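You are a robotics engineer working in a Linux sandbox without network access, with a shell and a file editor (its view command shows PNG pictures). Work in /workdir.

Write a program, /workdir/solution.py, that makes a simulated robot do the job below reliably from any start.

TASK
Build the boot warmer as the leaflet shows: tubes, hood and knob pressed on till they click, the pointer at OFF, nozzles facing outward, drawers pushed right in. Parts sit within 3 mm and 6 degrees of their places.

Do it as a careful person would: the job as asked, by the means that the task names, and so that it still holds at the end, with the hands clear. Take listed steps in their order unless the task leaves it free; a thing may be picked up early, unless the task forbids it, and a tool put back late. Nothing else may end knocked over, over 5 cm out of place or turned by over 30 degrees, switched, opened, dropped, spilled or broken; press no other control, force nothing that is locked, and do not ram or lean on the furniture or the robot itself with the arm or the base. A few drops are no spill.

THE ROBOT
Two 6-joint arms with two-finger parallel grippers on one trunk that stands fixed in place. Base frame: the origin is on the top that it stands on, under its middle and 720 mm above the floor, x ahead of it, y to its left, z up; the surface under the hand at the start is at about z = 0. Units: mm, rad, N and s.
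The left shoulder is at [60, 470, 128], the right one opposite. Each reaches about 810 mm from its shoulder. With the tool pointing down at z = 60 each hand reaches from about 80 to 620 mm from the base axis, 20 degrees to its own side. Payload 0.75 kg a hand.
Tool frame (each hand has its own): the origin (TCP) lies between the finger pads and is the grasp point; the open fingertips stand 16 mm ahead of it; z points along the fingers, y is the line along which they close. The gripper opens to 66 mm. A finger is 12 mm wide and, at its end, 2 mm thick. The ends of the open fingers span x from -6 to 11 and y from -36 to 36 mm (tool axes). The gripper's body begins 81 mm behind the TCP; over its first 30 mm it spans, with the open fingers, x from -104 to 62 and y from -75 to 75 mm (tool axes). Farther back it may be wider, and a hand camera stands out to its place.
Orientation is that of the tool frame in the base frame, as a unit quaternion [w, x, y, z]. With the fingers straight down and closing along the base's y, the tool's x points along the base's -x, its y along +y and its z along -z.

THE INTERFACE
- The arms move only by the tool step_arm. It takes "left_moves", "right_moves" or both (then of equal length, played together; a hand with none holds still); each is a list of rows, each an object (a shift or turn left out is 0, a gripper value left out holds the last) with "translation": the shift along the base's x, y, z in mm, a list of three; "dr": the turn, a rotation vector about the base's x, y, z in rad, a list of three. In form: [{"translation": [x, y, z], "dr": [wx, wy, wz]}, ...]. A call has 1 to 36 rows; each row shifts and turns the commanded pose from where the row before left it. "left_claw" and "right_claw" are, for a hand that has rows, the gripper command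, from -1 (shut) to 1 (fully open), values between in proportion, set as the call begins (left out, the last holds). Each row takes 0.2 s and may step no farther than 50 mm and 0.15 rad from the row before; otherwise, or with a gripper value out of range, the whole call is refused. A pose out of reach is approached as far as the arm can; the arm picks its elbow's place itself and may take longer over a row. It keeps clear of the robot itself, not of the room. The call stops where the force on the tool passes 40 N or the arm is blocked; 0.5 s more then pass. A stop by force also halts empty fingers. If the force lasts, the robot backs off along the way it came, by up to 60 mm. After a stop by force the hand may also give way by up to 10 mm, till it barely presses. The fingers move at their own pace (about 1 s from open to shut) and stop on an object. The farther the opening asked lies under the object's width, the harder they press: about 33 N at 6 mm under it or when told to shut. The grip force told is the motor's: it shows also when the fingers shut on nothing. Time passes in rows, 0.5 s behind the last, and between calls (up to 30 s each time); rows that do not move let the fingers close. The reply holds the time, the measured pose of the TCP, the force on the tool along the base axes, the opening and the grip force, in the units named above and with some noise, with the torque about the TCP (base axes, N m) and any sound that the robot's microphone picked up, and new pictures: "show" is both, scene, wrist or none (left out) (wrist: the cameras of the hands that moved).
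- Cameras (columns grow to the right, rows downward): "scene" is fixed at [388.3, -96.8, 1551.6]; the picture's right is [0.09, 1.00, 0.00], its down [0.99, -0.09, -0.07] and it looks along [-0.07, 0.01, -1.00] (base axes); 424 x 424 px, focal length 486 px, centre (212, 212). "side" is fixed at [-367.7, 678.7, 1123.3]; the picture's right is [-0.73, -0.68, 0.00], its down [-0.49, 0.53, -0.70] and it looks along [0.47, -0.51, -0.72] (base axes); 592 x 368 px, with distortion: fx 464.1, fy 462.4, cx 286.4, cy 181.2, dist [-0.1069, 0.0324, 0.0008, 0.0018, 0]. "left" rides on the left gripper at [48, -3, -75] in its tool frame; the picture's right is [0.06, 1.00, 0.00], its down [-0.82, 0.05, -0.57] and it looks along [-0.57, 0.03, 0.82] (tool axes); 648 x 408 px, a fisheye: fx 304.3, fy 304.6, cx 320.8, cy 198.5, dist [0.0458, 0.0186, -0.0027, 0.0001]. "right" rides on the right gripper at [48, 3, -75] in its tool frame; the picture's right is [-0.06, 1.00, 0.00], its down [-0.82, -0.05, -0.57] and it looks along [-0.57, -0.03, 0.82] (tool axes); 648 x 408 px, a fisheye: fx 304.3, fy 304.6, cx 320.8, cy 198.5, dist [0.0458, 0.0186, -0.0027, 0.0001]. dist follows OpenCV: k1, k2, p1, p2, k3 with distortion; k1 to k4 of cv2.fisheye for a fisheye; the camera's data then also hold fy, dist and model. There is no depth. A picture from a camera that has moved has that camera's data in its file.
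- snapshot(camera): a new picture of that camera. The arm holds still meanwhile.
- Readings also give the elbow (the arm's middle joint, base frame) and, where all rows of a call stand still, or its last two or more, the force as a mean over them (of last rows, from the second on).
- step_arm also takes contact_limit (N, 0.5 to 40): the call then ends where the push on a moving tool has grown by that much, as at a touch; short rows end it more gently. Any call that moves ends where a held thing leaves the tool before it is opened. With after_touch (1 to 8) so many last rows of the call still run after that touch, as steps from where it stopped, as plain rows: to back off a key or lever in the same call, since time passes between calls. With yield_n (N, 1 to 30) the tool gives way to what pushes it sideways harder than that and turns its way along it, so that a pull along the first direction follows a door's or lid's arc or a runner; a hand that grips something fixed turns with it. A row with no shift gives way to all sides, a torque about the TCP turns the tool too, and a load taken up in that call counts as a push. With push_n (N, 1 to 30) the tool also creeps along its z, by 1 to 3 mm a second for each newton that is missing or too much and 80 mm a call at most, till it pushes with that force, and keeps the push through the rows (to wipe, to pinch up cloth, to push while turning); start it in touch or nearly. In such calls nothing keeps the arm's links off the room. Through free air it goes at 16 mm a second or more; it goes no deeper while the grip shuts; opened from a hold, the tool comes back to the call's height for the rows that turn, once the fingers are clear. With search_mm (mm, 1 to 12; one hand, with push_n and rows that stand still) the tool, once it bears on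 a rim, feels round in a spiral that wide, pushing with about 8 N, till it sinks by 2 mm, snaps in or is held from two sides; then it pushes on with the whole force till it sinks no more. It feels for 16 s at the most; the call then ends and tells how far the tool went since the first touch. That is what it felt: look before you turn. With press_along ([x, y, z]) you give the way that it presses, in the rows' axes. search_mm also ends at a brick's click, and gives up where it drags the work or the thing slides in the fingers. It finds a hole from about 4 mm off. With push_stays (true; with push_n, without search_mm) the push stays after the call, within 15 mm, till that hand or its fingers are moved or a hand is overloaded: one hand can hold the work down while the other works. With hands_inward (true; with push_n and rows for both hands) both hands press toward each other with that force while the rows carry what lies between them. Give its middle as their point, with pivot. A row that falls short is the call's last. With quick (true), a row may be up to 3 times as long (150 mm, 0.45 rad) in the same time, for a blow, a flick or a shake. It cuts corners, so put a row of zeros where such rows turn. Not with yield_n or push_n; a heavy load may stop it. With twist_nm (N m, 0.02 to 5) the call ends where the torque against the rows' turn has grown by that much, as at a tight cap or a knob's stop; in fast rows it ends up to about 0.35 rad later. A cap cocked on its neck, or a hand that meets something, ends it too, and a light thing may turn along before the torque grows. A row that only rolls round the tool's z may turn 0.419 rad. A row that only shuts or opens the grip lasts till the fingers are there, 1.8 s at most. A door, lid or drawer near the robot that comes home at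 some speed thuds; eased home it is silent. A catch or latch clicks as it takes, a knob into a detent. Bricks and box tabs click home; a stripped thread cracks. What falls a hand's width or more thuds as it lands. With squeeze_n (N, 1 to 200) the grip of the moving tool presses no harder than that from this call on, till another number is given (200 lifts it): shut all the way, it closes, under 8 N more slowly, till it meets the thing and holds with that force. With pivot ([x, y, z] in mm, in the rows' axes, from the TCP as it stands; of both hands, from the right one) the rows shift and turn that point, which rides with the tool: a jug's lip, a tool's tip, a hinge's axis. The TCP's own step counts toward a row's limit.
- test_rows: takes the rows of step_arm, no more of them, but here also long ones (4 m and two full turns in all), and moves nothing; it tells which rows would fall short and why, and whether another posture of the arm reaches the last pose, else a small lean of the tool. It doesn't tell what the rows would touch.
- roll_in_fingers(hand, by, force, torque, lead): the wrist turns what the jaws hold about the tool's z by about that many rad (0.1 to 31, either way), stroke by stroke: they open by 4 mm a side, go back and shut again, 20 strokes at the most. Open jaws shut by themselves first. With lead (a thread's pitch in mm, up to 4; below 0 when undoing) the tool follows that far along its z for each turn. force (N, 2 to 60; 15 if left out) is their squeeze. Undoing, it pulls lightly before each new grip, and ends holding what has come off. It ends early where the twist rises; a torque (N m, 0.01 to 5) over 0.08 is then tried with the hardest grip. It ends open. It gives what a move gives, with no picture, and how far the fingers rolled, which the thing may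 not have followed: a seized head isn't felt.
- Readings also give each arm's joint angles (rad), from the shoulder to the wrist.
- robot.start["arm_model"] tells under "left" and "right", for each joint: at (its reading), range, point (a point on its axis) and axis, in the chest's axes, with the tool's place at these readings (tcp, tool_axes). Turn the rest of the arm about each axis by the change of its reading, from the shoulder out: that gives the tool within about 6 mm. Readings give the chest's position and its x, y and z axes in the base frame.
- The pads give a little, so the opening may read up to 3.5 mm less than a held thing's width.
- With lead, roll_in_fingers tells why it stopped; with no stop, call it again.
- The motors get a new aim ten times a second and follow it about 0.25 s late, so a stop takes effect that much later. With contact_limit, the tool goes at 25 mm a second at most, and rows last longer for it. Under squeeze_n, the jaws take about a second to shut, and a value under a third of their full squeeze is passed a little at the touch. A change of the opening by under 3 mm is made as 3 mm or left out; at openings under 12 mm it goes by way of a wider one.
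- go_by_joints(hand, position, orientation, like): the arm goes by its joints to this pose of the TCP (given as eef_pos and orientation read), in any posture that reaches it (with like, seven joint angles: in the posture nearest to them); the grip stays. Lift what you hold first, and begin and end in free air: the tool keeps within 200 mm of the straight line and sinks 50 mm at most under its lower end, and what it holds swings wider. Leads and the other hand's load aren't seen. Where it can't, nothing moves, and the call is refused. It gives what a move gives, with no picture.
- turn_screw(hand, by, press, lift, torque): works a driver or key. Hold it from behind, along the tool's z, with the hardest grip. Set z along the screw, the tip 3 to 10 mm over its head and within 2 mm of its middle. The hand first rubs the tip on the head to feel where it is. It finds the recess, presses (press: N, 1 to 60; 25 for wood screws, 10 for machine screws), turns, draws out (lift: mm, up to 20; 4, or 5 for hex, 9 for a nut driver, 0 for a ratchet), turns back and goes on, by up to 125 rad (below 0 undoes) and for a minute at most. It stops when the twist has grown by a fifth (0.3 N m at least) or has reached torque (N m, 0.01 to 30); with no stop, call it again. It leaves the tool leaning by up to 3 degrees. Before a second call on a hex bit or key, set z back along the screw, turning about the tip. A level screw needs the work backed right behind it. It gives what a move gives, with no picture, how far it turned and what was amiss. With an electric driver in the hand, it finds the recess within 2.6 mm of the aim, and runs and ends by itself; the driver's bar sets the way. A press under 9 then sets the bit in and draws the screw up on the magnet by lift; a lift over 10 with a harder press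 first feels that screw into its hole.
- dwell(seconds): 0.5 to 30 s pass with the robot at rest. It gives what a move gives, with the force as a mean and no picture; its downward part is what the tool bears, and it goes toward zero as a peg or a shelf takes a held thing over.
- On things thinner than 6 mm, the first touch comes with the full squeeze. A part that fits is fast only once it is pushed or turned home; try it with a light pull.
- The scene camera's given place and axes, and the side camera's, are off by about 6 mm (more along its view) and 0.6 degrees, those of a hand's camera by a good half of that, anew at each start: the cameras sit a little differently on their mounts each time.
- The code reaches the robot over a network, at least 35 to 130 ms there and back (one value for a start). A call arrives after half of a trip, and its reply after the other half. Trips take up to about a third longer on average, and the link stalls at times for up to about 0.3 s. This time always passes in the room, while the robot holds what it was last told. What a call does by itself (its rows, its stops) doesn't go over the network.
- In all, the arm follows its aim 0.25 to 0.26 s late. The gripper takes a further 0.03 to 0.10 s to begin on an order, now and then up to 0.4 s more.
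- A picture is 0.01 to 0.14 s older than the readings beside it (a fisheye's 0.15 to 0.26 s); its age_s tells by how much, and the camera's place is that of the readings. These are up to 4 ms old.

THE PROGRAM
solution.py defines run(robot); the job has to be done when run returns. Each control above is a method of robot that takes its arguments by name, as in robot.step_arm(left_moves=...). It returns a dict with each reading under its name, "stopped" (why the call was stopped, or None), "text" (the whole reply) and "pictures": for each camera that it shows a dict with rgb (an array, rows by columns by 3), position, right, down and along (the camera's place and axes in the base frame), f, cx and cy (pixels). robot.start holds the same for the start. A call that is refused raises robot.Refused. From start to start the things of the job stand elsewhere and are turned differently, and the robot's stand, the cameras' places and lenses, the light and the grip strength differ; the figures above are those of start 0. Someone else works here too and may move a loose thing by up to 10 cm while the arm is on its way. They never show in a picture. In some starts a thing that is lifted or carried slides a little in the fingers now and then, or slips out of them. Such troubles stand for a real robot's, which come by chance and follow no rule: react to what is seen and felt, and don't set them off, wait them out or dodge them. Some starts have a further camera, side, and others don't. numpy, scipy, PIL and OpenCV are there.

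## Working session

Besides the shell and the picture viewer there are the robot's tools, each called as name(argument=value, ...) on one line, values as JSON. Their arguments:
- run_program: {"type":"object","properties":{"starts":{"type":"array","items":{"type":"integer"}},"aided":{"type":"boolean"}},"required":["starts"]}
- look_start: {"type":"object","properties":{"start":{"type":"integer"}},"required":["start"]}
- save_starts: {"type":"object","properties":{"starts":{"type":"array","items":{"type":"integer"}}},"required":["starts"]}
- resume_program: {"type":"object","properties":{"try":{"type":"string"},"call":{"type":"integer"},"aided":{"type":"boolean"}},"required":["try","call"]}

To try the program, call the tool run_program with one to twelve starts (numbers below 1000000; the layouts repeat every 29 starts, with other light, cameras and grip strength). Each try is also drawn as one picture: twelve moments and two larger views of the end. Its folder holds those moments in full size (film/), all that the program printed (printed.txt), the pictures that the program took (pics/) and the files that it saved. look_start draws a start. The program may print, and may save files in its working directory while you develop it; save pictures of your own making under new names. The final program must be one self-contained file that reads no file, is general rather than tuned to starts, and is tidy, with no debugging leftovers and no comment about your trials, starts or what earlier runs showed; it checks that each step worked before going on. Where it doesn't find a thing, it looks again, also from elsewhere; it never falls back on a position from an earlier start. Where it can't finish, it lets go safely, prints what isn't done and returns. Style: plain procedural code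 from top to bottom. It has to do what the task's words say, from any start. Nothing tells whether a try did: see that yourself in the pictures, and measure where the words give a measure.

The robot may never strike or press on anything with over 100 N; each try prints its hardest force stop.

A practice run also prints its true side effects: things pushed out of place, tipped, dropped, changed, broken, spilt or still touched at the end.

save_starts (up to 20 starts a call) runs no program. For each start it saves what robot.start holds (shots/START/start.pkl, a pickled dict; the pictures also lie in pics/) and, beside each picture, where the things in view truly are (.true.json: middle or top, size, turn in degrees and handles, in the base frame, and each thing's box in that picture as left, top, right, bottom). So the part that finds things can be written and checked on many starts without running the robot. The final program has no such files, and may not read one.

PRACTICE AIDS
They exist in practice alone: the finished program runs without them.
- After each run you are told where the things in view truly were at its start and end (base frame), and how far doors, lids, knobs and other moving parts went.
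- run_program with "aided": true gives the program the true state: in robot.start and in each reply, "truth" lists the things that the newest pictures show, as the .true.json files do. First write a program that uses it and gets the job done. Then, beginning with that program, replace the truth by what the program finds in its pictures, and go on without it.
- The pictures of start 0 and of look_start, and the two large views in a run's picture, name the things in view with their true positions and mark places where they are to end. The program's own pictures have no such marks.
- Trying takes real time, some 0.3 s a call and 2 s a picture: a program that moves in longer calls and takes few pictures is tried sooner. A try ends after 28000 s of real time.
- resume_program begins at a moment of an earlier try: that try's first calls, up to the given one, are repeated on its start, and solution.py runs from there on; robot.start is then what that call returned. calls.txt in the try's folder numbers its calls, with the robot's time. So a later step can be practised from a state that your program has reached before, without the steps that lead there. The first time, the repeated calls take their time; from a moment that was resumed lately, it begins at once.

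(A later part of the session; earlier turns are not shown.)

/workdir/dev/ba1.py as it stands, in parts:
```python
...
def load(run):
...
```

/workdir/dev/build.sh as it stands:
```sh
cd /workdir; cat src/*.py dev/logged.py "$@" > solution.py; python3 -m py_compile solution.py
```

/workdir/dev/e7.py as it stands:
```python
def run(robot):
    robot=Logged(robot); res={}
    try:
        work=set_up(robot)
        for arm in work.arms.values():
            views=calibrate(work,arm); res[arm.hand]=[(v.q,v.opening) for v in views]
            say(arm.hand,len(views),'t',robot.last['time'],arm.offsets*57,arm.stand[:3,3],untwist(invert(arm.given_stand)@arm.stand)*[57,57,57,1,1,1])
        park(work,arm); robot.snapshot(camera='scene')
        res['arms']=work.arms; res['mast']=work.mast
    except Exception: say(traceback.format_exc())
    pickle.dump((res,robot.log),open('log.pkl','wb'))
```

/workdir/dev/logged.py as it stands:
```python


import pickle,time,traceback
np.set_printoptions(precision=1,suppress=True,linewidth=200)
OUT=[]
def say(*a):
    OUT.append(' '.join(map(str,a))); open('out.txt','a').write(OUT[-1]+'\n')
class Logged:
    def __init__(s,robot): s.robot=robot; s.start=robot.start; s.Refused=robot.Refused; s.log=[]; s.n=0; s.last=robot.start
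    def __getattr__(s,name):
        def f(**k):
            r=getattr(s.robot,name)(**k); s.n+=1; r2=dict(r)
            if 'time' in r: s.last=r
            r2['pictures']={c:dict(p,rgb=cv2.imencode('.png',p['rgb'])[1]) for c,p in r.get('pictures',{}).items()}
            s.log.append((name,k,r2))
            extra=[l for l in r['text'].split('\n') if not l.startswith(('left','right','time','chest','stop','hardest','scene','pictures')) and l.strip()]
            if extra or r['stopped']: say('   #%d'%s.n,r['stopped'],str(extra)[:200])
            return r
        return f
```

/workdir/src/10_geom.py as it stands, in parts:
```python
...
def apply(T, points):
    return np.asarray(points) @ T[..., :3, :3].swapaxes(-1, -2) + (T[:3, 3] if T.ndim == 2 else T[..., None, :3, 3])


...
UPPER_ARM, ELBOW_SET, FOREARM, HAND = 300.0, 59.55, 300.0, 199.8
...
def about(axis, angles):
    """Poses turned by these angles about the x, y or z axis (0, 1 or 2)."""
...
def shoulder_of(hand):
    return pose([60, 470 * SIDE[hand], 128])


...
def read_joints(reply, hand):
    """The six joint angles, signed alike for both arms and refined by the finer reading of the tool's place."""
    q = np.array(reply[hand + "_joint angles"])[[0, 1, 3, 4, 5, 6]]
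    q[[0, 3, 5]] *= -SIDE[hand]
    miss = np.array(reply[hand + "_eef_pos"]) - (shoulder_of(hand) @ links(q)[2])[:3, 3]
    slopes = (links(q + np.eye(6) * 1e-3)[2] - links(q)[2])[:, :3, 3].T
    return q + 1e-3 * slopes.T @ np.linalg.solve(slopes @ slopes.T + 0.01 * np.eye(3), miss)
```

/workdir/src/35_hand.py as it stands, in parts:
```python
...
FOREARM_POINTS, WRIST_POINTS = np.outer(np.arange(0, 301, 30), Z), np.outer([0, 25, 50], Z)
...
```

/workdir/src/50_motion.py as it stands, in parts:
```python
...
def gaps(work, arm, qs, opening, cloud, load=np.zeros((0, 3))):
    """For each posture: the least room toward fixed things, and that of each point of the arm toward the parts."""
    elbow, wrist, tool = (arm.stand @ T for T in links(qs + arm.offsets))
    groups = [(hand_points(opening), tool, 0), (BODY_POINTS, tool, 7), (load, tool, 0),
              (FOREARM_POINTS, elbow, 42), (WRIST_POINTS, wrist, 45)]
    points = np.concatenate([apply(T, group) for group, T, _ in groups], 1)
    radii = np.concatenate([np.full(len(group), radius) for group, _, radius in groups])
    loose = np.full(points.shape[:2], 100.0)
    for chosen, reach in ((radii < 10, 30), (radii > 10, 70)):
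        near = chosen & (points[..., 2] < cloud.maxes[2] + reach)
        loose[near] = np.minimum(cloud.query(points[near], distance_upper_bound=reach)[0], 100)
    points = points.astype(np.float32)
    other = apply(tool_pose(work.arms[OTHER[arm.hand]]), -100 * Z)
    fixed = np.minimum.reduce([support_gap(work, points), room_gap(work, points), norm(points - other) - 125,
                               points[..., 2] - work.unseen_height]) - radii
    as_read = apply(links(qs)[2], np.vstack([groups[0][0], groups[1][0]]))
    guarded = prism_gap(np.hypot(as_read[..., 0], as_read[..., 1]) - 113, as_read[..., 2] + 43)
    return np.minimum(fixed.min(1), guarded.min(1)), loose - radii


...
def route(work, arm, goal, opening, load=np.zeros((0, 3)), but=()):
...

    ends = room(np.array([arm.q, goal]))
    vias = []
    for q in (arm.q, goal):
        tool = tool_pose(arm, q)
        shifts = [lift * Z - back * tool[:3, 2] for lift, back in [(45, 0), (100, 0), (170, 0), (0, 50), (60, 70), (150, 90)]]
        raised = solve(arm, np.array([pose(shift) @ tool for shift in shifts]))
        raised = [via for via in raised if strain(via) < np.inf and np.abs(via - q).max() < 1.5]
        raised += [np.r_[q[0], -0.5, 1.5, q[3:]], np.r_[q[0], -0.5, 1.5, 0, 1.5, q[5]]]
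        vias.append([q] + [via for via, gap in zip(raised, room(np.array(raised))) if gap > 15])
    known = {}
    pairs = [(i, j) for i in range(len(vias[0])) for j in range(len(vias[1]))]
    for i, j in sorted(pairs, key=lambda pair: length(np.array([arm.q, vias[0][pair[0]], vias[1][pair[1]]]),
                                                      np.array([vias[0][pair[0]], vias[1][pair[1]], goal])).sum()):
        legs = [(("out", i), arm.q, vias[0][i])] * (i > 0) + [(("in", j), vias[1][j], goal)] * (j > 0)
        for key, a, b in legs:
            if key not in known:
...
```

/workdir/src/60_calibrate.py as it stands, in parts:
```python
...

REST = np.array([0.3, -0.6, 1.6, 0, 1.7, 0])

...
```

run_program(starts=[0,1,2,3,4,5,6,7,8,9,10,11], aided=true)

```text
start 0: the program ran to its end; ended at 163 s after 39 calls; force stops 0; side effects: none; picture: runs/011_start0/film.png
truly, at the start (base frame, mm): orange nozzle middle [419.0, 223.0, 24.0], turned -59.0 degrees; orange nozzle middle [471.0, -266.0, 24.0], turned -174.0 degrees; orange nozzle middle [439.0, 270.0, 49.0], turned -1.0 degrees; orange nozzle middle [438.0, -321.0, 49.0], turned -2.0 degrees; white filter cartridge middle [471.0, 113.0, 31.0], turned 75.0 degrees; blue drip drawer middle [249.0, 171.0, 22.0], turned 80.0 degrees; white filter cartridge middle [304.0, -471.0, 10.0], turned 7.0 degrees; blue drip drawer middle [328.0, -256.0, 22.0], turned 124.0 degrees; long air tube middle [483.0, 346.0, 25.0], turned 154.0 degrees; long air tube middle [450.0, -410.0, 89.0], turned -90.0 degrees; short air tube middle [308.0, 369.0, 27.0], turned 135.0 degrees; short air tube middle [404.0, -488.0, 18.0], turned -75.0 degrees; grey filter hood middle [204.0, 294.0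, 25.0], turned -108.0 degrees; red timer knob middle [358.0, -363.0, 18.0], turned -97.0 degrees; boot warmer base middle [345.0, -25.0, 49.0], turned -90.0 degrees; beige work board middle [345.0, -25.0, 14.0], turned -90.0 degrees
truly, at the end (base frame, mm): orange nozzle middle [419.0, 223.0, 24.0], turned -59.0 degrees; orange nozzle middle [471.0, -266.0, 24.0], turned -174.0 degrees; orange nozzle middle [439.0, 270.0, 49.0], turned -1.0 degrees; orange nozzle middle [438.0, -321.0, 49.0], turned -2.0 degrees; white filter cartridge middle [471.0, 113.0, 31.0], turned 75.0 degrees; blue drip drawer middle [249.0, 171.0, 22.0], turned 80.0 degrees; white filter cartridge middle [304.0, -471.0, 10.0], turned 7.0 degrees; blue drip drawer middle [328.0, -256.0, 22.0], turned 124.0 degrees; long air tube middle [483.0, 346.0, 25.0], turned 154.0 degrees; long air tube middle [450.0, -410.0, 89.0], turned -90.0 degrees; short air tube middle [308.0, 369.0, 27.0], turned 135.0 degrees; short air tube middle [404.0, -488.0, 18.0], turned -75.0 degrees; grey filter hood middle [204.0, 294.0, 25.0], turned -108.0 degrees; red timer knob middle [358.0, -363.0, 18.0], turned -97.0 degrees

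start 1: the program ran to its end; ended at 6 s after 2 calls; force stops 0; side effects: none; picture: runs/011_start1/film.png
truly, at the start (base frame, mm): orange nozzle middle [439.0, 240.0, 49.0], turned 0.0 degrees; orange nozzle middle [298.0, -226.0, 30.0], turned 129.0 degrees; orange nozzle middle [453.0, 302.0, 24.0], turned 155.0 degrees; orange nozzle middle [439.0, -270.0, 49.0], turned 0.0 degrees; white filter cartridge middle [458.0, 147.0, 31.0], turned 102.0 degrees; blue drip drawer middle [174.0, 268.0, 19.0], turned 177.0 degrees; white filter cartridge middle [364.0, -281.0, 31.0], turned 36.0 degrees; blue drip drawer middle [184.0, -142.0, 20.0], turned -126.0 degrees; long air tube middle [450.0, 410.0, 89.0], turned -90.0 degrees; long air tube middle [419.0, -380.0, 25.0], turned -141.0 degrees; short air tube middle [385.0, 459.0, 22.0], turned 63.0 degrees; short air tube middle [319.0, -354.0, 27.0], turned -53.0 degrees; grey filter hood middle [219.0, 377.0, 25.0], turned 134.0 degrees; red timer knob middle [218.0, -304.0, 18.0], turned -52.0 degrees; boot warmer base middle [345.0, 25.0, 49.0], turned -90.0 degrees; beige work board middle [345.0, 25.0, 14.0], turned -90.0 degrees
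truly, at the end (base frame, mm): orange nozzle middle [439.0, 240.0, 49.0], turned 0.0 degrees; orange nozzle middle [298.0, -226.0, 30.0], turned 129.0 degrees; orange nozzle middle [453.0, 302.0, 24.0], turned 155.0 degrees; orange nozzle middle [439.0, -270.0, 49.0], turned 0.0 degrees; white filter cartridge middle [458.0, 147.0, 31.0], turned 102.0 degrees; blue drip drawer middle [174.0, 268.0, 19.0], turned 177.0 degrees; white filter cartridge middle [364.0, -281.0, 31.0], turned 36.0 degrees; blue drip drawer middle [184.0, -142.0, 20.0], turned -126.0 degrees; long air tube middle [450.0, 410.0, 89.0], turned -90.0 degrees; long air tube middle [419.0, -380.0, 25.0], turned -141.0 degrees; short air tube middle [385.0, 459.0, 22.0], turned 63.0 degrees; short air tube middle [319.0, -354.0, 27.0], turned -53.0 degrees; grey filter hood middle [219.0, 377.0, 25.0], turned 134.0 degrees; red timer knob middle [218.0, -304.0, 18.0], turned -52.0 degrees

start 2: the program ran to its end; ended at 163 s after 39 calls; force stops 0; side effects: none; picture: runs/011_start2/film.png
truly, at the start (base frame, mm): orange nozzle middle [509.0, 110.0, 21.0], turned -115.0 degrees; orange nozzle middle [483.0, -245.0, 22.0], turned -62.0 degrees; orange nozzle middle [439.0, 265.0, 49.0], turned -16.0 degrees; orange nozzle middle [439.0, -320.0, 49.0], turned 0.0 degrees; white filter cartridge middle [336.0, 251.0, 31.0], turned 133.0 degrees; blue drip drawer middle [222.0, 213.0, 22.0], turned 140.0 degrees; white filter cartridge middle [272.0, -438.0, 31.0], turned 101.0 degrees; blue drip drawer middle [195.0, -238.0, 21.0], turned -10.0 degrees; long air tube middle [460.0, 280.0, 26.0], turned 39.0 degrees; long air tube middle [340.0, -376.0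, 27.0], turned 95.0 degrees; short air tube middle [347.0, 409.0, 23.0], turned 18.0 degrees; short air tube middle [382.0, -496.0, 18.0], turned -57.0 degrees; grey filter hood middle [225.0, 398.0, 21.0], turned 113.0 degrees; red timer knob middle [335.0, -337.0, 18.0], turned 2.0 degrees; boot warmer base middle [345.0, -25.0, 49.0], turned -90.0 degrees; beige work board middle [345.0, -25.0, 14.0], turned -90.0 degrees
truly, at the end (base frame, mm): orange nozzle middle [509.0, 110.0, 21.0], turned -115.0 degrees; orange nozzle middle [483.0, -245.0, 22.0], turned -62.0 degrees; orange nozzle middle [439.0, 265.0, 49.0], turned -16.0 degrees; orange nozzle middle [439.0, -320.0, 49.0], turned 0.0 degrees; white filter cartridge middle [336.0, 251.0, 31.0], turned 133.0 degrees; blue drip drawer middle [222.0, 213.0, 22.0], turned 140.0 degrees; white filter cartridge middle [272.0, -438.0, 31.0], turned 101.0 degrees; blue drip drawer middle [195.0, -238.0, 21.0], turned -10.0 degrees; long air tube middle [460.0, 280.0, 26.0], turned 39.0 degrees; long air tube middle [340.0, -376.0, 27.0], turned 95.0 degrees; short air tube middle [347.0, 409.0, 23.0], turned 18.0 degrees; short air tube middle [382.0, -496.0, 18.0], turned -57.0 degrees; grey filter hood middle [225.0, 398.0, 21.0], turned 113.0 degrees; red timer knob middle [335.0, -337.0, 18.0], turned 2.0 degrees

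start 3: the program ran to its end; ended at 151 s after 38 calls; force stops 0; side effects: none; picture: runs/011_start3/film.png
truly, at the start (base frame, mm): orange nozzle middle [439.0, 190.0, 49.0], turned 0.0 degrees; orange nozzle middle [379.0, -222.0, 27.0], turned 142.0 degrees; orange nozzle middle [439.0, 270.0, 49.0], turned 0.0 degrees; orange nozzle middle [502.0, -302.0, 19.0], turned -137.0 degrees; white filter cartridge middle [368.0, 281.0, 31.0], turned -72.0 degrees; blue drip drawer middle [98.0, 182.0, 13.0], turned -34.0 degrees; white filter cartridge middle [271.0, -468.0, 22.0], turned 27.0 degrees; blue drip drawer middle [260.0, -221.0, 22.0], turned 83.0 degrees; long air tube middle [450.0, 360.0, 89.0], turned -90.0 degrees; long air tube middle [474.0, -452.0, 24.0], turned 171.0 degrees; short air tube middle [305.0, 492.0, 18.0], turned -75.0 degrees; short air tube middle [375.0, -410.0, 59.0], turned -90.0 degrees; grey filter hood middle [237.0, 310.0, 25.0], turned 98.0 degrees; red timer knob middle [166.0, -337.0, 9.0], turned -80.0 degrees; boot warmer base middle [345.0, -25.0, 49.0], turned -90.0 degrees; beige work board middle [345.0, -25.0, 14.0], turned -90.0 degrees
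truly, at the end (base frame, mm): orange nozzle middle [439.0, 190.0, 49.0], turned 0.0 degrees; orange nozzle middle [379.0, -222.0, 27.0], turned 142.0 degrees; orange nozzle middle [439.0, 270.0, 49.0], turned 0.0 degrees; orange nozzle middle [502.0, -302.0, 19.0], turned -137.0 degrees; white filter cartridge middle [368.0, 281.0, 31.0], turned -72.0 degrees; blue drip drawer middle [98.0, 182.0, 13.0], turned -34.0 degrees; white filter cartridge middle [271.0, -468.0, 22.0], turned 27.0 degrees; blue drip drawer middle [260.0, -221.0, 22.0], turned 83.0 degrees; long air tube middle [450.0, 360.0, 89.0], turned -90.0 degrees; long air tube middle [474.0, -452.0, 24.0], turned 171.0 degrees; short air tube middle [305.0, 492.0, 18.0], turned -75.0 degrees; short air tube middle [375.0, -410.0, 59.0], turned -90.0 degrees; grey filter hood middle [237.0, 310.0, 25.0], turned 98.0 degrees; red timer knob middle [166.0, -337.0, 9.0], turned -80.0 degrees

start 4: the program ran to its end; ended at 6 s after 2 calls; force stops 0; side effects: none; picture: runs/011_start4/film.png
truly, at the start (base frame, mm): orange nozzle middle [405.0, 219.0, 26.0], turned 44.0 degrees; orange nozzle middle [420.0, -115.0, 30.0], turned -18.0 degrees; orange nozzle middle [438.0, 341.0, 22.0], turned 68.0 degrees; orange nozzle middle [433.0, -242.0, 21.0], turned -22.0 degrees; white filter cartridge middle [118.0, 348.0, 10.0], turned 57.0 degrees; blue drip drawer middle [111.0, 244.0, 18.0], turned 154.0 degrees; white filter cartridge middle [251.0, -447.0, 22.0], turned -157.0 degrees; blue drip drawer middle [186.0, -196.0, 22.0], turned 158.0 degrees; long air tube middle [400.0, 410.0, 89.0], turned -90.0 degrees; long air tube middle [390.0, -501.0, 17.0],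 turned 178.0 degrees; short air tube middle [333.0, 336.0, 27.0], turned -11.0 degrees; short air tube middle [325.0, -360.0, 59.0], turned -90.0 degrees; grey filter hood middle [238.0, 440.0, 25.0], turned 66.0 degrees; red timer knob middle [284.0, -292.0, 18.0], turned 22.0 degrees; boot warmer base middle [295.0, 25.0, 49.0], turned -90.0 degrees; beige work board middle [295.0, 25.0, 14.0], turned -90.0 degrees
truly, at the end (base frame, mm): orange nozzle middle [405.0, 219.0, 26.0], turned 44.0 degrees; orange nozzle middle [420.0, -115.0, 30.0], turned -18.0 degrees; orange nozzle middle [438.0, 341.0, 22.0], turned 68.0 degrees; orange nozzle middle [433.0, -242.0, 21.0], turned -22.0 degrees; white filter cartridge middle [118.0, 348.0, 10.0], turned 57.0 degrees; blue drip drawer middle [111.0, 244.0, 18.0], turned 154.0 degrees; white filter cartridge middle [251.0, -447.0, 22.0], turned -157.0 degrees; blue drip drawer middle [186.0, -196.0, 22.0], turned 158.0 degrees; long air tube middle [400.0, 410.0, 89.0], turned -90.0 degrees; long air tube middle [390.0, -501.0, 17.0], turned 178.0 degrees; short air tube middle [333.0, 336.0, 27.0], turned -11.0 degrees; short air tube middle [325.0, -360.0, 59.0], turned -90.0 degrees; grey filter hood middle [238.0, 440.0, 25.0], turned 66.0 degrees; red timer knob middle [284.0, -292.0, 18.0], turned 22.0 degrees; leaflet middle [570.0, -352.0, 133.0], turned -90.0 degrees; leaflet middle [569.0, 410.0, 133.0], turned -90.0 degrees

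start 5: the program ran to its end; ended at 160 s after 40 calls; force stops 0; side effects: none; picture: runs/011_start5/film.png
truly, at the start (base frame, mm): orange nozzle middle [439.0, 190.0, 49.0], turned 0.0 degrees; orange nozzle middle [358.0, -216.0, 24.0], turned -87.0 degrees; orange nozzle middle [439.0, 270.0, 49.0], turned 0.0 degrees; orange nozzle middle [439.0, -320.0, 49.0], turned 0.0 degrees; white filter cartridge middle [486.0, 117.0, 31.0], turned -58.0 degrees; blue drip drawer middle [257.0, 203.0, 22.0], turned 0.0 degrees; white filter cartridge middle [134.0, -352.0, 22.0], turned 83.0 degrees; blue drip drawer middle [216.0, -249.0, 22.0], turned -143.0 degrees; long air tube middle [450.0, 360.0, 89.0], turned -90.0 degrees; long air tube middle [501.0, -469.0, 17.0], turned -7.0 degrees; short air tube middle [331.0, 292.0, 27.0], turned 14.0 degrees; short air tube middle [357.0, -502.0, 18.0], turned 33.0 degrees; grey filter hood middle [212.0, 359.0, 25.0], turned 160.0 degrees; red timer knob middle [306.0, -380.0, 18.0], turned -173.0 degrees; boot warmer base middle [345.0, -25.0, 49.0], turned -90.0 degrees; beige work board middle [345.0, -25.0, 14.0], turned -90.0 degrees
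truly, at the end (base frame, mm): orange nozzle middle [439.0, 190.0, 49.0], turned 0.0 degrees; orange nozzle middle [358.0, -216.0, 24.0], turned -87.0 degrees; orange nozzle middle [439.0, 270.0, 49.0], turned 0.0 degrees; orange nozzle middle [439.0, -320.0, 49.0], turned 0.0 degrees; white filter cartridge middle [486.0, 117.0, 31.0], turned -58.0 degrees; blue drip drawer middle [257.0, 203.0, 22.0], turned 0.0 degrees; white filter cartridge middle [134.0, -352.0, 22.0], turned 83.0 degrees; blue drip drawer middle [216.0, -249.0, 22.0], turned -143.0 degrees; long air tube middle [450.0, 360.0, 89.0], turned -90.0 degrees; long air tube middle [501.0, -469.0, 17.0], turned -7.0 degrees; short air tube middle [331.0, 292.0, 27.0], turned 14.0 degrees; short air tube middle [357.0, -502.0, 18.0], turned 33.0 degrees; grey filter hood middle [212.0, 359.0, 25.0], turned 160.0 degrees; red timer knob middle [306.0, -380.0, 18.0], turned -173.0 degrees

start 6: the program ran to its end; ended at 6 s after 2 calls; force stops 0; side effects: none; picture: runs/011_start6/film.png
truly, at the start (base frame, mm): orange nozzle middle [503.0, 185.0, 20.0], turned 151.0 degrees; orange nozzle middle [378.0, -170.0, 24.0], turned 112.0 degrees; orange nozzle middle [499.0, 317.0, 20.0], turned 138.0 degrees; orange nozzle middle [464.0, -291.0, 24.0], turned -65.0 degrees; white filter cartridge middle [409.0, 407.0, 31.0], turned -97.0 degrees; blue drip drawer middle [226.0, 248.0, 22.0], turned -81.0 degrees; white filter cartridge middle [353.0, -309.0, 31.0], turned -4.0 degrees; blue drip drawer middle [224.0, -175.0, 22.0], turned 103.0 degrees; long air tube middle [479.0, 455.0, 24.0], turned 33.0 degrees; long air tube middle [454.0, -402.0, 24.0], turned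 -100.0 degrees; short air tube middle [308.0, 396.0, 27.0], turned 25.0 degrees; short air tube middle [339.0, -379.0, 26.0], turned -144.0 degrees; grey filter hood middle [228.0, 387.0, 25.0], turned 95.0 degrees; red timer knob middle [132.0, -210.0, 9.0], turned -132.0 degrees; boot warmer base middle [345.0, 25.0, 49.0], turned -90.0 degrees; beige work board middle [345.0, 25.0, 14.0], turned -90.0 degrees
truly, at the end (base frame, mm): orange nozzle middle [503.0, 185.0, 20.0], turned 151.0 degrees; orange nozzle middle [378.0, -170.0, 24.0], turned 112.0 degrees; orange nozzle middle [499.0, 317.0, 20.0], turned 138.0 degrees; orange nozzle middle [464.0, -291.0, 24.0], turned -65.0 degrees; white filter cartridge middle [409.0, 407.0, 31.0], turned -97.0 degrees; blue drip drawer middle [226.0, 248.0, 22.0], turned -81.0 degrees; white filter cartridge middle [353.0, -309.0, 31.0], turned -4.0 degrees; blue drip drawer middle [224.0, -175.0, 22.0], turned 103.0 degrees; long air tube middle [479.0, 455.0, 24.0], turned 33.0 degrees; long air tube middle [454.0, -402.0, 24.0], turned -100.0 degrees; short air tube middle [308.0, 396.0, 27.0], turned 25.0 degrees; short air tube middle [339.0, -379.0, 26.0], turned -144.0 degrees; grey filter hood middle [228.0, 387.0, 25.0], turned 95.0 degrees; red timer knob middle [132.0, -210.0, 9.0], turned -132.0 degrees

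start 7: the program ran to its end; ended at 130 s after 30 calls; force stops 0; side effects: none; picture: runs/011_start7/film.png
truly, at the start (base frame, mm): orange nozzle middle [439.0, 189.0, 49.0], turned 0.0 degrees; orange nozzle middle [432.0, -184.0, 24.0], turned -114.0 degrees; orange nozzle middle [435.0, 233.0, 24.0], turned 39.0 degrees; orange nozzle middle [439.0, -320.0, 49.0], turned 0.0 degrees; white filter cartridge middle [312.0, 255.0, 31.0], turned -60.0 degrees; blue drip drawer middle [123.0, 66.0, 13.0], turned 60.0 degrees; white filter cartridge middle [325.0, -290.0, 31.0], turned 104.0 degrees; blue drip drawer middle [188.0, -183.0, 20.0], turned 158.0 degrees; long air tube middle [400.0, 311.0, 27.0], turned 48.0 degrees; long air tube middle [346.0, -402.0, 51.0], turned -101.0 degrees; short air tube middle [323.0, 361.0, 27.0], turned -37.0 degrees; short air tube middle [320.0, -440.0, 25.0], turned -167.0 degrees; grey filter hood middle [233.0, 374.0, 25.0], turned 41.0 degrees; red timer knob middle [282.0, -387.0, 18.0], turned -43.0 degrees; boot warmer base middle [345.0, -25.0, 49.0], turned -90.0 degrees; beige work board middle [345.0, -25.0, 14.0], turned -90.0 degrees
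truly, at the end (base frame, mm): orange nozzle middle [439.0, 189.0, 49.0], turned 0.0 degrees; orange nozzle middle [432.0, -184.0, 24.0], turned -114.0 degrees; orange nozzle middle [435.0, 233.0, 24.0], turned 39.0 degrees; orange nozzle middle [439.0, -320.0, 49.0], turned 0.0 degrees; white filter cartridge middle [312.0, 255.0, 31.0], turned -60.0 degrees; blue drip drawer middle [123.0, 66.0, 13.0], turned 60.0 degrees; white filter cartridge middle [325.0, -290.0, 31.0], turned 104.0 degrees; blue drip drawer middle [188.0, -183.0, 20.0], turned 158.0 degrees; long air tube middle [400.0, 311.0, 27.0], turned 48.0 degrees; long air tube middle [346.0, -402.0, 51.0], turned -101.0 degrees; short air tube middle [323.0, 361.0, 27.0], turned -37.0 degrees; short air tube middle [320.0, -440.0, 25.0], turned -167.0 degrees; grey filter hood middle [233.0, 374.0, 25.0], turned 41.0 degrees; red timer knob middle [282.0, -387.0, 18.0], turned -43.0 degrees

start 8: the program ran to its end; ended at 158 s after 40 calls; force stops 0; side effects: none; picture: runs/011_start8/film.png
truly, at the start (base frame, mm): orange nozzle middle [446.0, 127.0, 27.0], turned 125.0 degrees; orange nozzle middle [432.0, -274.0, 24.0], turned 117.0 degrees; orange nozzle middle [439.0, 270.0, 49.0], turned 0.0 degrees; orange nozzle middle [439.0, -320.0, 49.0], turned 0.0 degrees; white filter cartridge middle [254.0, 430.0, 10.0], turned -30.0 degrees; blue drip drawer middle [175.0, 152.0, 19.0], turned -160.0 degrees; white filter cartridge middle [244.0, -394.0, 31.0], turned 67.0 degrees; blue drip drawer middle [224.0, -228.0, 22.0], turned -155.0 degrees; long air tube middle [456.0, 501.0, 17.0], turned 2.0 degrees; long air tube middle [488.0, -441.0, 25.0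], turned -29.0 degrees; short air tube middle [404.0, 385.0, 26.0], turned 154.0 degrees; short air tube middle [386.0, -500.0, 18.0], turned -98.0 degrees; grey filter hood middle [211.0, 317.0, 25.0], turned 114.0 degrees; red timer knob middle [308.0, -385.0, 18.0], turned -145.0 degrees; leaflet middle [619.0, 360.0, 133.0], turned -90.0 degrees; boot warmer base middle [345.0, -25.0, 49.0], turned -90.0 degrees
truly, at the end (base frame, mm): orange nozzle middle [446.0, 127.0, 27.0], turned 125.0 degrees; orange nozzle middle [432.0, -274.0, 24.0], turned 117.0 degrees; orange nozzle middle [439.0, 270.0, 49.0], turned 0.0 degrees; orange nozzle middle [439.0, -320.0, 49.0], turned 0.0 degrees; white filter cartridge middle [254.0, 430.0, 10.0], turned -30.0 degrees; blue drip drawer middle [175.0, 152.0, 19.0], turned -160.0 degrees; white filter cartridge middle [244.0, -394.0, 31.0], turned 67.0 degrees; blue drip drawer middle [224.0, -228.0, 22.0], turned -155.0 degrees; long air tube middle [456.0, 501.0, 17.0], turned 2.0 degrees; long air tube middle [488.0, -441.0, 25.0], turned -29.0 degrees; short air tube middle [404.0, 385.0, 26.0], turned 154.0 degrees; short air tube middle [386.0, -500.0, 18.0], turned -98.0 degrees; grey filter hood middle [211.0, 317.0, 25.0], turned 114.0 degrees; red timer knob middle [308.0, -385.0, 18.0], turned -145.0 degrees

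start 9: the program ran to its end; ended at 150 s after 39 calls; force stops 0; side effects: none; picture: runs/011_start9/film.png
truly, at the start (base frame, mm): orange nozzle middle [500.0, 189.0, 20.0], turned -134.0 degrees; orange nozzle middle [463.0, -283.0, 24.0], turned 119.0 degrees; orange nozzle middle [439.0, 270.0, 49.0], turned 0.0 degrees; orange nozzle middle [439.0, -320.0, 49.0], turned 0.0 degrees; white filter cartridge middle [274.0, 279.0, 31.0], turned -55.0 degrees; blue drip drawer middle [185.0, 147.0, 20.0], turned -107.0 degrees; white filter cartridge middle [226.0, -489.0, 22.0], turned -69.0 degrees; blue drip drawer middle [213.0, -252.0, 22.0], turned 15.0 degrees; long air tube middle [450.0, 360.0, 89.0], turned -90.0 degrees; long air tube middle [475.0, -454.0, 24.0], turned 176.0 degrees; short air tube middle [312.0, 414.0, 24.0], turned 121.0 degrees; short air tube middle [392.0, -373.0, 28.0], turned -65.0 degrees; grey filter hood middle [191.0, 287.0, 23.0], turned -156.0 degrees; red timer knob middle [159.0, -359.0, 9.0], turned -56.0 degrees; leaflet middle [619.0, 360.0, 133.0], turned -90.0 degrees; leaflet middle [619.0, -410.0, 133.0], turned -90.0 degrees
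truly, at the end (base frame, mm): orange nozzle middle [500.0, 189.0, 20.0], turned -134.0 degrees; orange nozzle middle [463.0, -283.0, 24.0], turned 119.0 degrees; orange nozzle middle [439.0, 270.0, 49.0], turned 0.0 degrees; orange nozzle middle [439.0, -320.0, 49.0], turned 0.0 degrees; white filter cartridge middle [274.0, 279.0, 31.0], turned -55.0 degrees; blue drip drawer middle [185.0, 147.0, 20.0], turned -107.0 degrees; white filter cartridge middle [226.0, -489.0, 22.0], turned -69.0 degrees; blue drip drawer middle [213.0, -252.0, 22.0], turned 15.0 degrees; long air tube middle [450.0, 360.0, 89.0], turned -90.0 degrees; long air tube middle [475.0, -454.0, 24.0], turned 176.0 degrees; short air tube middle [312.0, 414.0, 24.0], turned 121.0 degrees; short air tube middle [392.0, -373.0, 28.0], turned -65.0 degrees; grey filter hood middle [191.0, 287.0, 23.0], turned -156.0 degrees; red timer knob middle [159.0, -359.0, 9.0], turned -56.0 degrees

start 10: the program ran to its end; ended at 158 s after 38 calls; force stops 0; side effects: none; picture: runs/011_start10/film.png
truly, at the start (base frame, mm): orange nozzle middle [511.0, 224.0, 21.0], turned 45.0 degrees; orange nozzle middle [450.0, -284.0, 26.0], turned 36.0 degrees; orange nozzle middle [439.0, 270.0, 49.0], turned 0.0 degrees; orange nozzle middle [419.0, -338.0, 33.0], turned 161.0 degrees; white filter cartridge middle [340.0, 240.0, 31.0], turned 64.0 degrees; blue drip drawer middle [163.0, 180.0, 18.0], turned 124.0 degrees; white filter cartridge middle [174.0, -277.0, 22.0], turned 25.0 degrees; blue drip drawer middle [305.0, -237.0, 22.0], turned -175.0 degrees; long air tube middle [356.0, 310.0, 26.0], turned -151.0 degrees; long air tube middle [408.0, -429.0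, 26.0], turned -163.0 degrees; short air tube middle [290.0, 350.0, 27.0], turned -156.0 degrees; short air tube middle [332.0, -454.0, 23.0], turned -24.0 degrees; grey filter hood middle [202.0, 390.0, 22.0], turned 164.0 degrees; red timer knob middle [204.0, -391.0, 18.0], turned 142.0 degrees; boot warmer base middle [345.0, -25.0, 49.0], turned -90.0 degrees; beige work board middle [345.0, -25.0, 14.0], turned -90.0 degrees
truly, at the end (base frame, mm): orange nozzle middle [511.0, 224.0, 21.0], turned 45.0 degrees; orange nozzle middle [450.0, -284.0, 26.0], turned 36.0 degrees; orange nozzle middle [439.0, 270.0, 49.0], turned 0.0 degrees; orange nozzle middle [419.0, -338.0, 33.0], turned 161.0 degrees; white filter cartridge middle [340.0, 240.0, 31.0], turned 64.0 degrees; blue drip drawer middle [163.0, 180.0, 18.0], turned 124.0 degrees; white filter cartridge middle [174.0, -277.0, 22.0], turned 25.0 degrees; blue drip drawer middle [305.0, -237.0, 22.0], turned -175.0 degrees; long air tube middle [356.0, 310.0, 26.0], turned -151.0 degrees; long air tube middle [408.0, -429.0, 26.0], turned -163.0 degrees; short air tube middle [290.0, 350.0, 27.0], turned -156.0 degrees; short air tube middle [332.0, -454.0, 23.0], turned -24.0 degrees; grey filter hood middle [202.0, 390.0, 22.0], turned 164.0 degrees; red timer knob middle [204.0, -391.0, 18.0], turned 142.0 degrees

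start 11: the program ran to its end; ended at 147 s after 38 calls; force stops 0; side effects: none; picture: runs/011_start11/film.png
truly, at the start (base frame, mm): orange nozzle middle [499.0, 179.0, 20.0], turned 142.0 degrees; orange nozzle middle [481.0, -247.0, 21.0], turned -44.0 degrees; orange nozzle middle [436.0, 259.0, 24.0], turned -140.0 degrees; orange nozzle middle [486.0, -338.0, 20.0], turned -85.0 degrees; white filter cartridge middle [213.0, 243.0, 31.0], turned 149.0 degrees; blue drip drawer middle [249.0, 136.0, 22.0], turned 176.0 degrees; white filter cartridge middle [254.0, -474.0, 31.0], turned -138.0 degrees; blue drip drawer middle [220.0, -305.0, 22.0], turned 127.0 degrees; long air tube middle [450.0, 310.0, 89.0], turned -90.0 degrees; long air tube middle [450.0, -460.0, 89.0], turned -90.0 degrees; short air tube middle [375.0, 310.0, 59.0], turned -90.0 degrees; short air tube middle [373.0, -570.0, 18.0], turned 83.0 degrees; grey filter hood middle [270.0, 355.0, 23.0], turned 95.0 degrees; red timer knob middle [127.0, -333.0, 9.0], turned -41.0 degrees; boot warmer base middle [345.0, -75.0, 49.0], turned -90.0 degrees; leaflet middle [619.0, 310.0, 133.0], turned -90.0 degrees
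truly, at the end (base frame, mm): orange nozzle middle [499.0, 179.0, 20.0], turned 142.0 degrees; orange nozzle middle [481.0, -247.0, 21.0], turned -44.0 degrees; orange nozzle middle [436.0, 259.0, 24.0], turned -140.0 degrees; orange nozzle middle [486.0, -338.0, 20.0], turned -85.0 degrees; white filter cartridge middle [213.0, 243.0, 31.0], turned 149.0 degrees; blue drip drawer middle [249.0, 136.0, 22.0], turned 176.0 degrees; white filter cartridge middle [254.0, -474.0, 31.0], turned -138.0 degrees; blue drip drawer middle [220.0, -305.0, 22.0], turned 127.0 degrees; long air tube middle [450.0, 310.0, 89.0], turned -90.0 degrees; long air tube middle [450.0, -460.0, 89.0], turned -90.0 degrees; short air tube middle [375.0, 310.0, 59.0], turned -90.0 degrees; short air tube middle [373.0, -570.0, 18.0], turned 83.0 degrees; grey filter hood middle [270.0, 355.0, 23.0], turned 95.0 degrees; red timer knob middle [127.0, -333.0, 9.0], turned -41.0 degrees
```

```bash
cd /workdir; for s in 1 4 7; do echo == $s; cut -c1-260 runs/011_start$s/out.txt | tail -12; done; for s in 0 2 3 5 8 9 10 11; do cat runs/011_start$s/out.txt | cut -c1-150; done; cat runs/011_start1/calls.txt | cut -c1-300
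```

```text
== 1
   #2 stopped in row 9 (right hand): the arm was blocked (upper arm on something outside); the commanded pose is now the measured one ['the right upper arm leant on something, up to 47 N']
Traceback (most recent call last):
  File "solution.py", line 1015, in run
    work=set_up(robot)
  File "solution.py", line 928, in set_up
    raise Trouble(f"the {arm.hand} arm is blocked")
<run_path>.Trouble: the right arm is blocked

== 4
   #2 stopped in row 8 (right hand): the arm was blocked (upper arm on something outside); the commanded pose is now the measured one ['the right upper arm leant on something, up to 65 N']
Traceback (most recent call last):
  File "solution.py", line 1015, in run
    work=set_up(robot)
  File "solution.py", line 928, in set_up
    raise Trouble(f"the {arm.hand} arm is blocked")
<run_path>.Trouble: the right arm is blocked

== 7
  File "solution.py", line 1017, in run
    views=calibrate(work,arm); res[arm.hand]=[(v.q,v.opening) for v in views]
  File "solution.py", line 907, in calibrate
    for view in tour(work, arm, bench_spots(work, [-330, ends[0]], [LEAFLET_FOOT, ends[1]]), 10):
                ~~~~^^^^^^^^^^^^^^^^^^^^^^^^^^^^^^^^^^^^^^^^^^^^^^^^^^^^^^^^^^^^^^^^^^^^^^^^^^^^
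  File "solution.py", line 809, in tour
    yield look(arm, travel(work, arm, q, picture=True))
                    ~~~~~~^^^^^^^^^^^^^^^^^^^^^^^^^^^^
  File "solution.py", line 740, in travel
    raise Trouble("stopped on the way: " + reply["stopped"])
<run_path>.Trouble: stopped on the way: stopped in row 18 (right hand): the arm was blocked (upper arm on something outside); the commanded pose is now the measured one

   #3 None ['taken']
left 16 t 81.0 [-0.3  0.1 -0.  -0.5  0.8  1.2] [-282.4  495.1  127.6] [ 0.  -0.  -0.4 17.8  2.5 -0.4]
right 16 t 158.5 [-0.4  0.7 -0.3  0.4  0.7 -1.8] [-283.3 -446.1  128.2] [ 0.  -0.5 -0.6  2.9  1.4  0.2]
   #39 None ['taken']
   #3 None ['taken']
left 16 t 82.5 [ 0.1  0.2 -0.6 -0.5  2.5 -4. ] [-279.   495.4  127.7] [ 0.   0.1  0.1 19.   7.8 -0.3]
right 16 t 160.5 [-0.2  0.2 -0.   1.9 -1.6  3.1] [-290.4 -446.9  128.1] [ 0.2 -0.1 -0.4  7.6  5.5  0.1]
   #39 None ['taken']
   #3 None ['taken']
left 16 t 76.7 [-0.1  0.8  0.1  1.6  0.2  0. ] [-284.   493.5  127.4] [ 0.1 -0.8 -0.1 -0.3 -0.3 -0.6]
right 16 t 148.3 [-0.2  0.1 -0.1  2.9 -0.7 -0.8] [-287.4 -448.2  127.7] [ 0.2 -0.1 -0.4  0.5 -2.  -0.3]
   #38 None ['taken']
   #3 None ['taken']
left 16 t 78.4 [-0.1  0.2 -0.1  0.6 -0.8 -0.4] [-288.2  494.4  127.3] [  0.   -0.2  -0.1 -27.4   0.4  -0.7]
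right 16 t 156.5 [-0.3  0.1  0.   2.5 -0.3  1.3] [-285.5 -447.6  128.4] [  0.1  -0.1  -0.4 -24.7  -1.6   0.4]
   #40 None ['taken']
   #3 None ['taken']
left 16 t 81.4 [ 0.1 -0.1  0.1 -0.1 -3.2 -2. ] [-295.9  496.   128. ] [ -0.1  -0.    0.2 -17.7 -16.5  -0. ]
right 16 t 154.5 [-0.  -0.   0.   0.9  1.2 -4.4] [-280.3 -445.9  127.3] [  0.1   0.   -0.    2.2 -18.4  -0.7]
   #40 None ['taken']
   #3 None ['taken']
left 16 t 74.6 [-0.2  0.  -0.   0.7 -1.5  0.5] [-290.2  494.6  128. ] [ 0.  -0.  -0.3  5.6 -2.9  0. ]
right 16 t 146.6 [-0.   0.4 -0.3 -0.9 -1.   3. ] [-289.7 -444.4  127.6] [ 0.  -0.2 -0.1  0.5 -1.9 -0.4]
   #39 None ['taken']
   #3 None ['taken']
left 16 t 78.7 [-0.5  0.1  0.1  4.4  3.8  1.2] [-272.1  492.4  128.1] [ 0.4 -0.2 -0.7 -1.  -1.7  0.1]
right 16 t 153.2 [-0.4 -0.3 -0.3  5.3  1.   1. ] [-281.8 -451.7  127.6] [ 0.4  0.4 -0.7 -5.1 -5.8 -0.4]
   #38 None ['taken']
   #3 None ['taken']
left 16 t 71.4 [-0.1 -0.  -0.1  0.1 -1.1 -3.1] [-289.6  545.4  128.1] [ 0.   0.2 -0.1 -2.9 15.9  0.1]
right 16 t 144.2 [-0.2 -0.1  0.1  1.5  1.4 -0.1] [-279.5 -396.4  128.5] [ 0.   0.2 -0.3  5.8 14.1  0.5]
   #38 None ['taken']
1 3.8 s step_arm
2 6.2 s step_arm
```

```bash
cd /workdir; cat > tmp/u1.py <<'E'
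exec(open('dev/lib.py').read())
for s,By in ((1,25),(4,25),(6,25),(7,-25)):
    res,log=pickle.load(open(f'runs/011_start{s}/log.pkl','rb')); r=log[-1][2]; q=read_joints(r,'right')
    U=shoulder_of('right')@about(2,q[0])@about(1,q[1]); print(s,q,apply(U,[0,0,300.])[1]-By+618)
E
python3 tmp/u1.py
```

```text
1 [ 0.87 -0.42  1.51  0.02  1.72  0.17] 29.70239316820073
4 [ 0.68 -0.41  1.55  0.    1.69  0.18] 47.03683101987497
6 [ 0.85 -0.39  1.5   0.01  1.75  0.27] 37.87111922616282
7 [ 0.45 -1.13  2.21 -0.28  1.96  2.66] 53.98125272482537
```

```bash
cd /workdir; python3 - <<'E'
p='/workdir/src/60_calibrate.py'; s=open(p).read()
s=s.replace("REST = np.array([0.3, -0.6, 1.6, 0, 1.7, 0])","REST = np.array([0.3, -0.15, 1.25, 0, 1.7, 0])")
open(p,'w').write(s)
p='/workdir/src/50_motion.py'; s=open(p).read()
s=s.replace('''              (FOREARM_POINTS, elbow, 42), (WRIST_POINTS, wrist, 45)]''','''              (FOREARM_POINTS, elbow, 42), (WRIST_POINTS, wrist, 45), ([-ELBOW_SET * X], elbow @ about(1, -qs[:, 2]), 48)]''')
s=s.replace("raised += [np.r_[q[0], -0.5, 1.5, q[3:]], np.r_[q[0], -0.5, 1.5, 0, 1.5, q[5]]]","raised += [np.r_[q[0], *folded, *wrist] for folded in ((-0.5, 1.5), (-0.1, 1.2)) for wrist in (q[3:], (0, 1.5, q[5]))]")
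open(p,'w').write(s)
p='/workdir/dev/logged.py'; s=open(p).read()
s=s.replace("'hardest',","'hardest','taken',")
open(p,'w').write(s)
E
sh dev/build.sh dev/e7.py; python3 tmp/mock3.py 1 | tail -12
```

```text
9 0.3891143798828125
[ -73.3 -112.2  316.9] [-0.1 -0.6 -0.8] [0.9 0.3 1.1 0.2 1.9 2.3] 108
[-231.1 -171.9  334.3] [ 0.1  0.2 -1. ] [1.2 0.1 1.4 0.3 1.8 0.7] 111
[-202.8 -270.9  337.1] [ 0.4  0.3 -0.9] [ 1.4 -0.1  1.7 -0.4  1.8 -0.1] 114
[  -9.1 -436.8  296. ] [ 0.6  0.4 -0.7] [ 0.2 -0.1  1.7  0.2  1.4 -0.3] 116
[ -25.  -158.3  295.3] [-0.4  0.6 -0.7] [ 1.   0.3  1.1  0.1  1.6 -1.2] 121
[  44.3 -540.4  351.5] [-0.1  0.3 -0.9] [ 0.1 -0.1  1.5 -0.3  1.7 -1.6] 124
[ 147.  -357.8  308. ] [-0.4  0.1 -0.9] [ 0.5  0.2  1.3 -0.2  1.5 -2.3] 126
[ 121.7 -187.2  326.7] [-0.2 -0.1 -1. ] [ 0.8  0.4  1.  -0.4  1.5 -2.3] 128
[-174.  -419.5  336.9] [ 0.3 -0.1 -1. ] [-0.2 -1.   2.3  0.6  1.5  1.5] 137
[-117.4 -455.7  329.2] [-0.1 -0.  -1. ] [ 0.  -0.9  2.3  0.2  1.3  2.6] 139
295 0.5407464504241943
```

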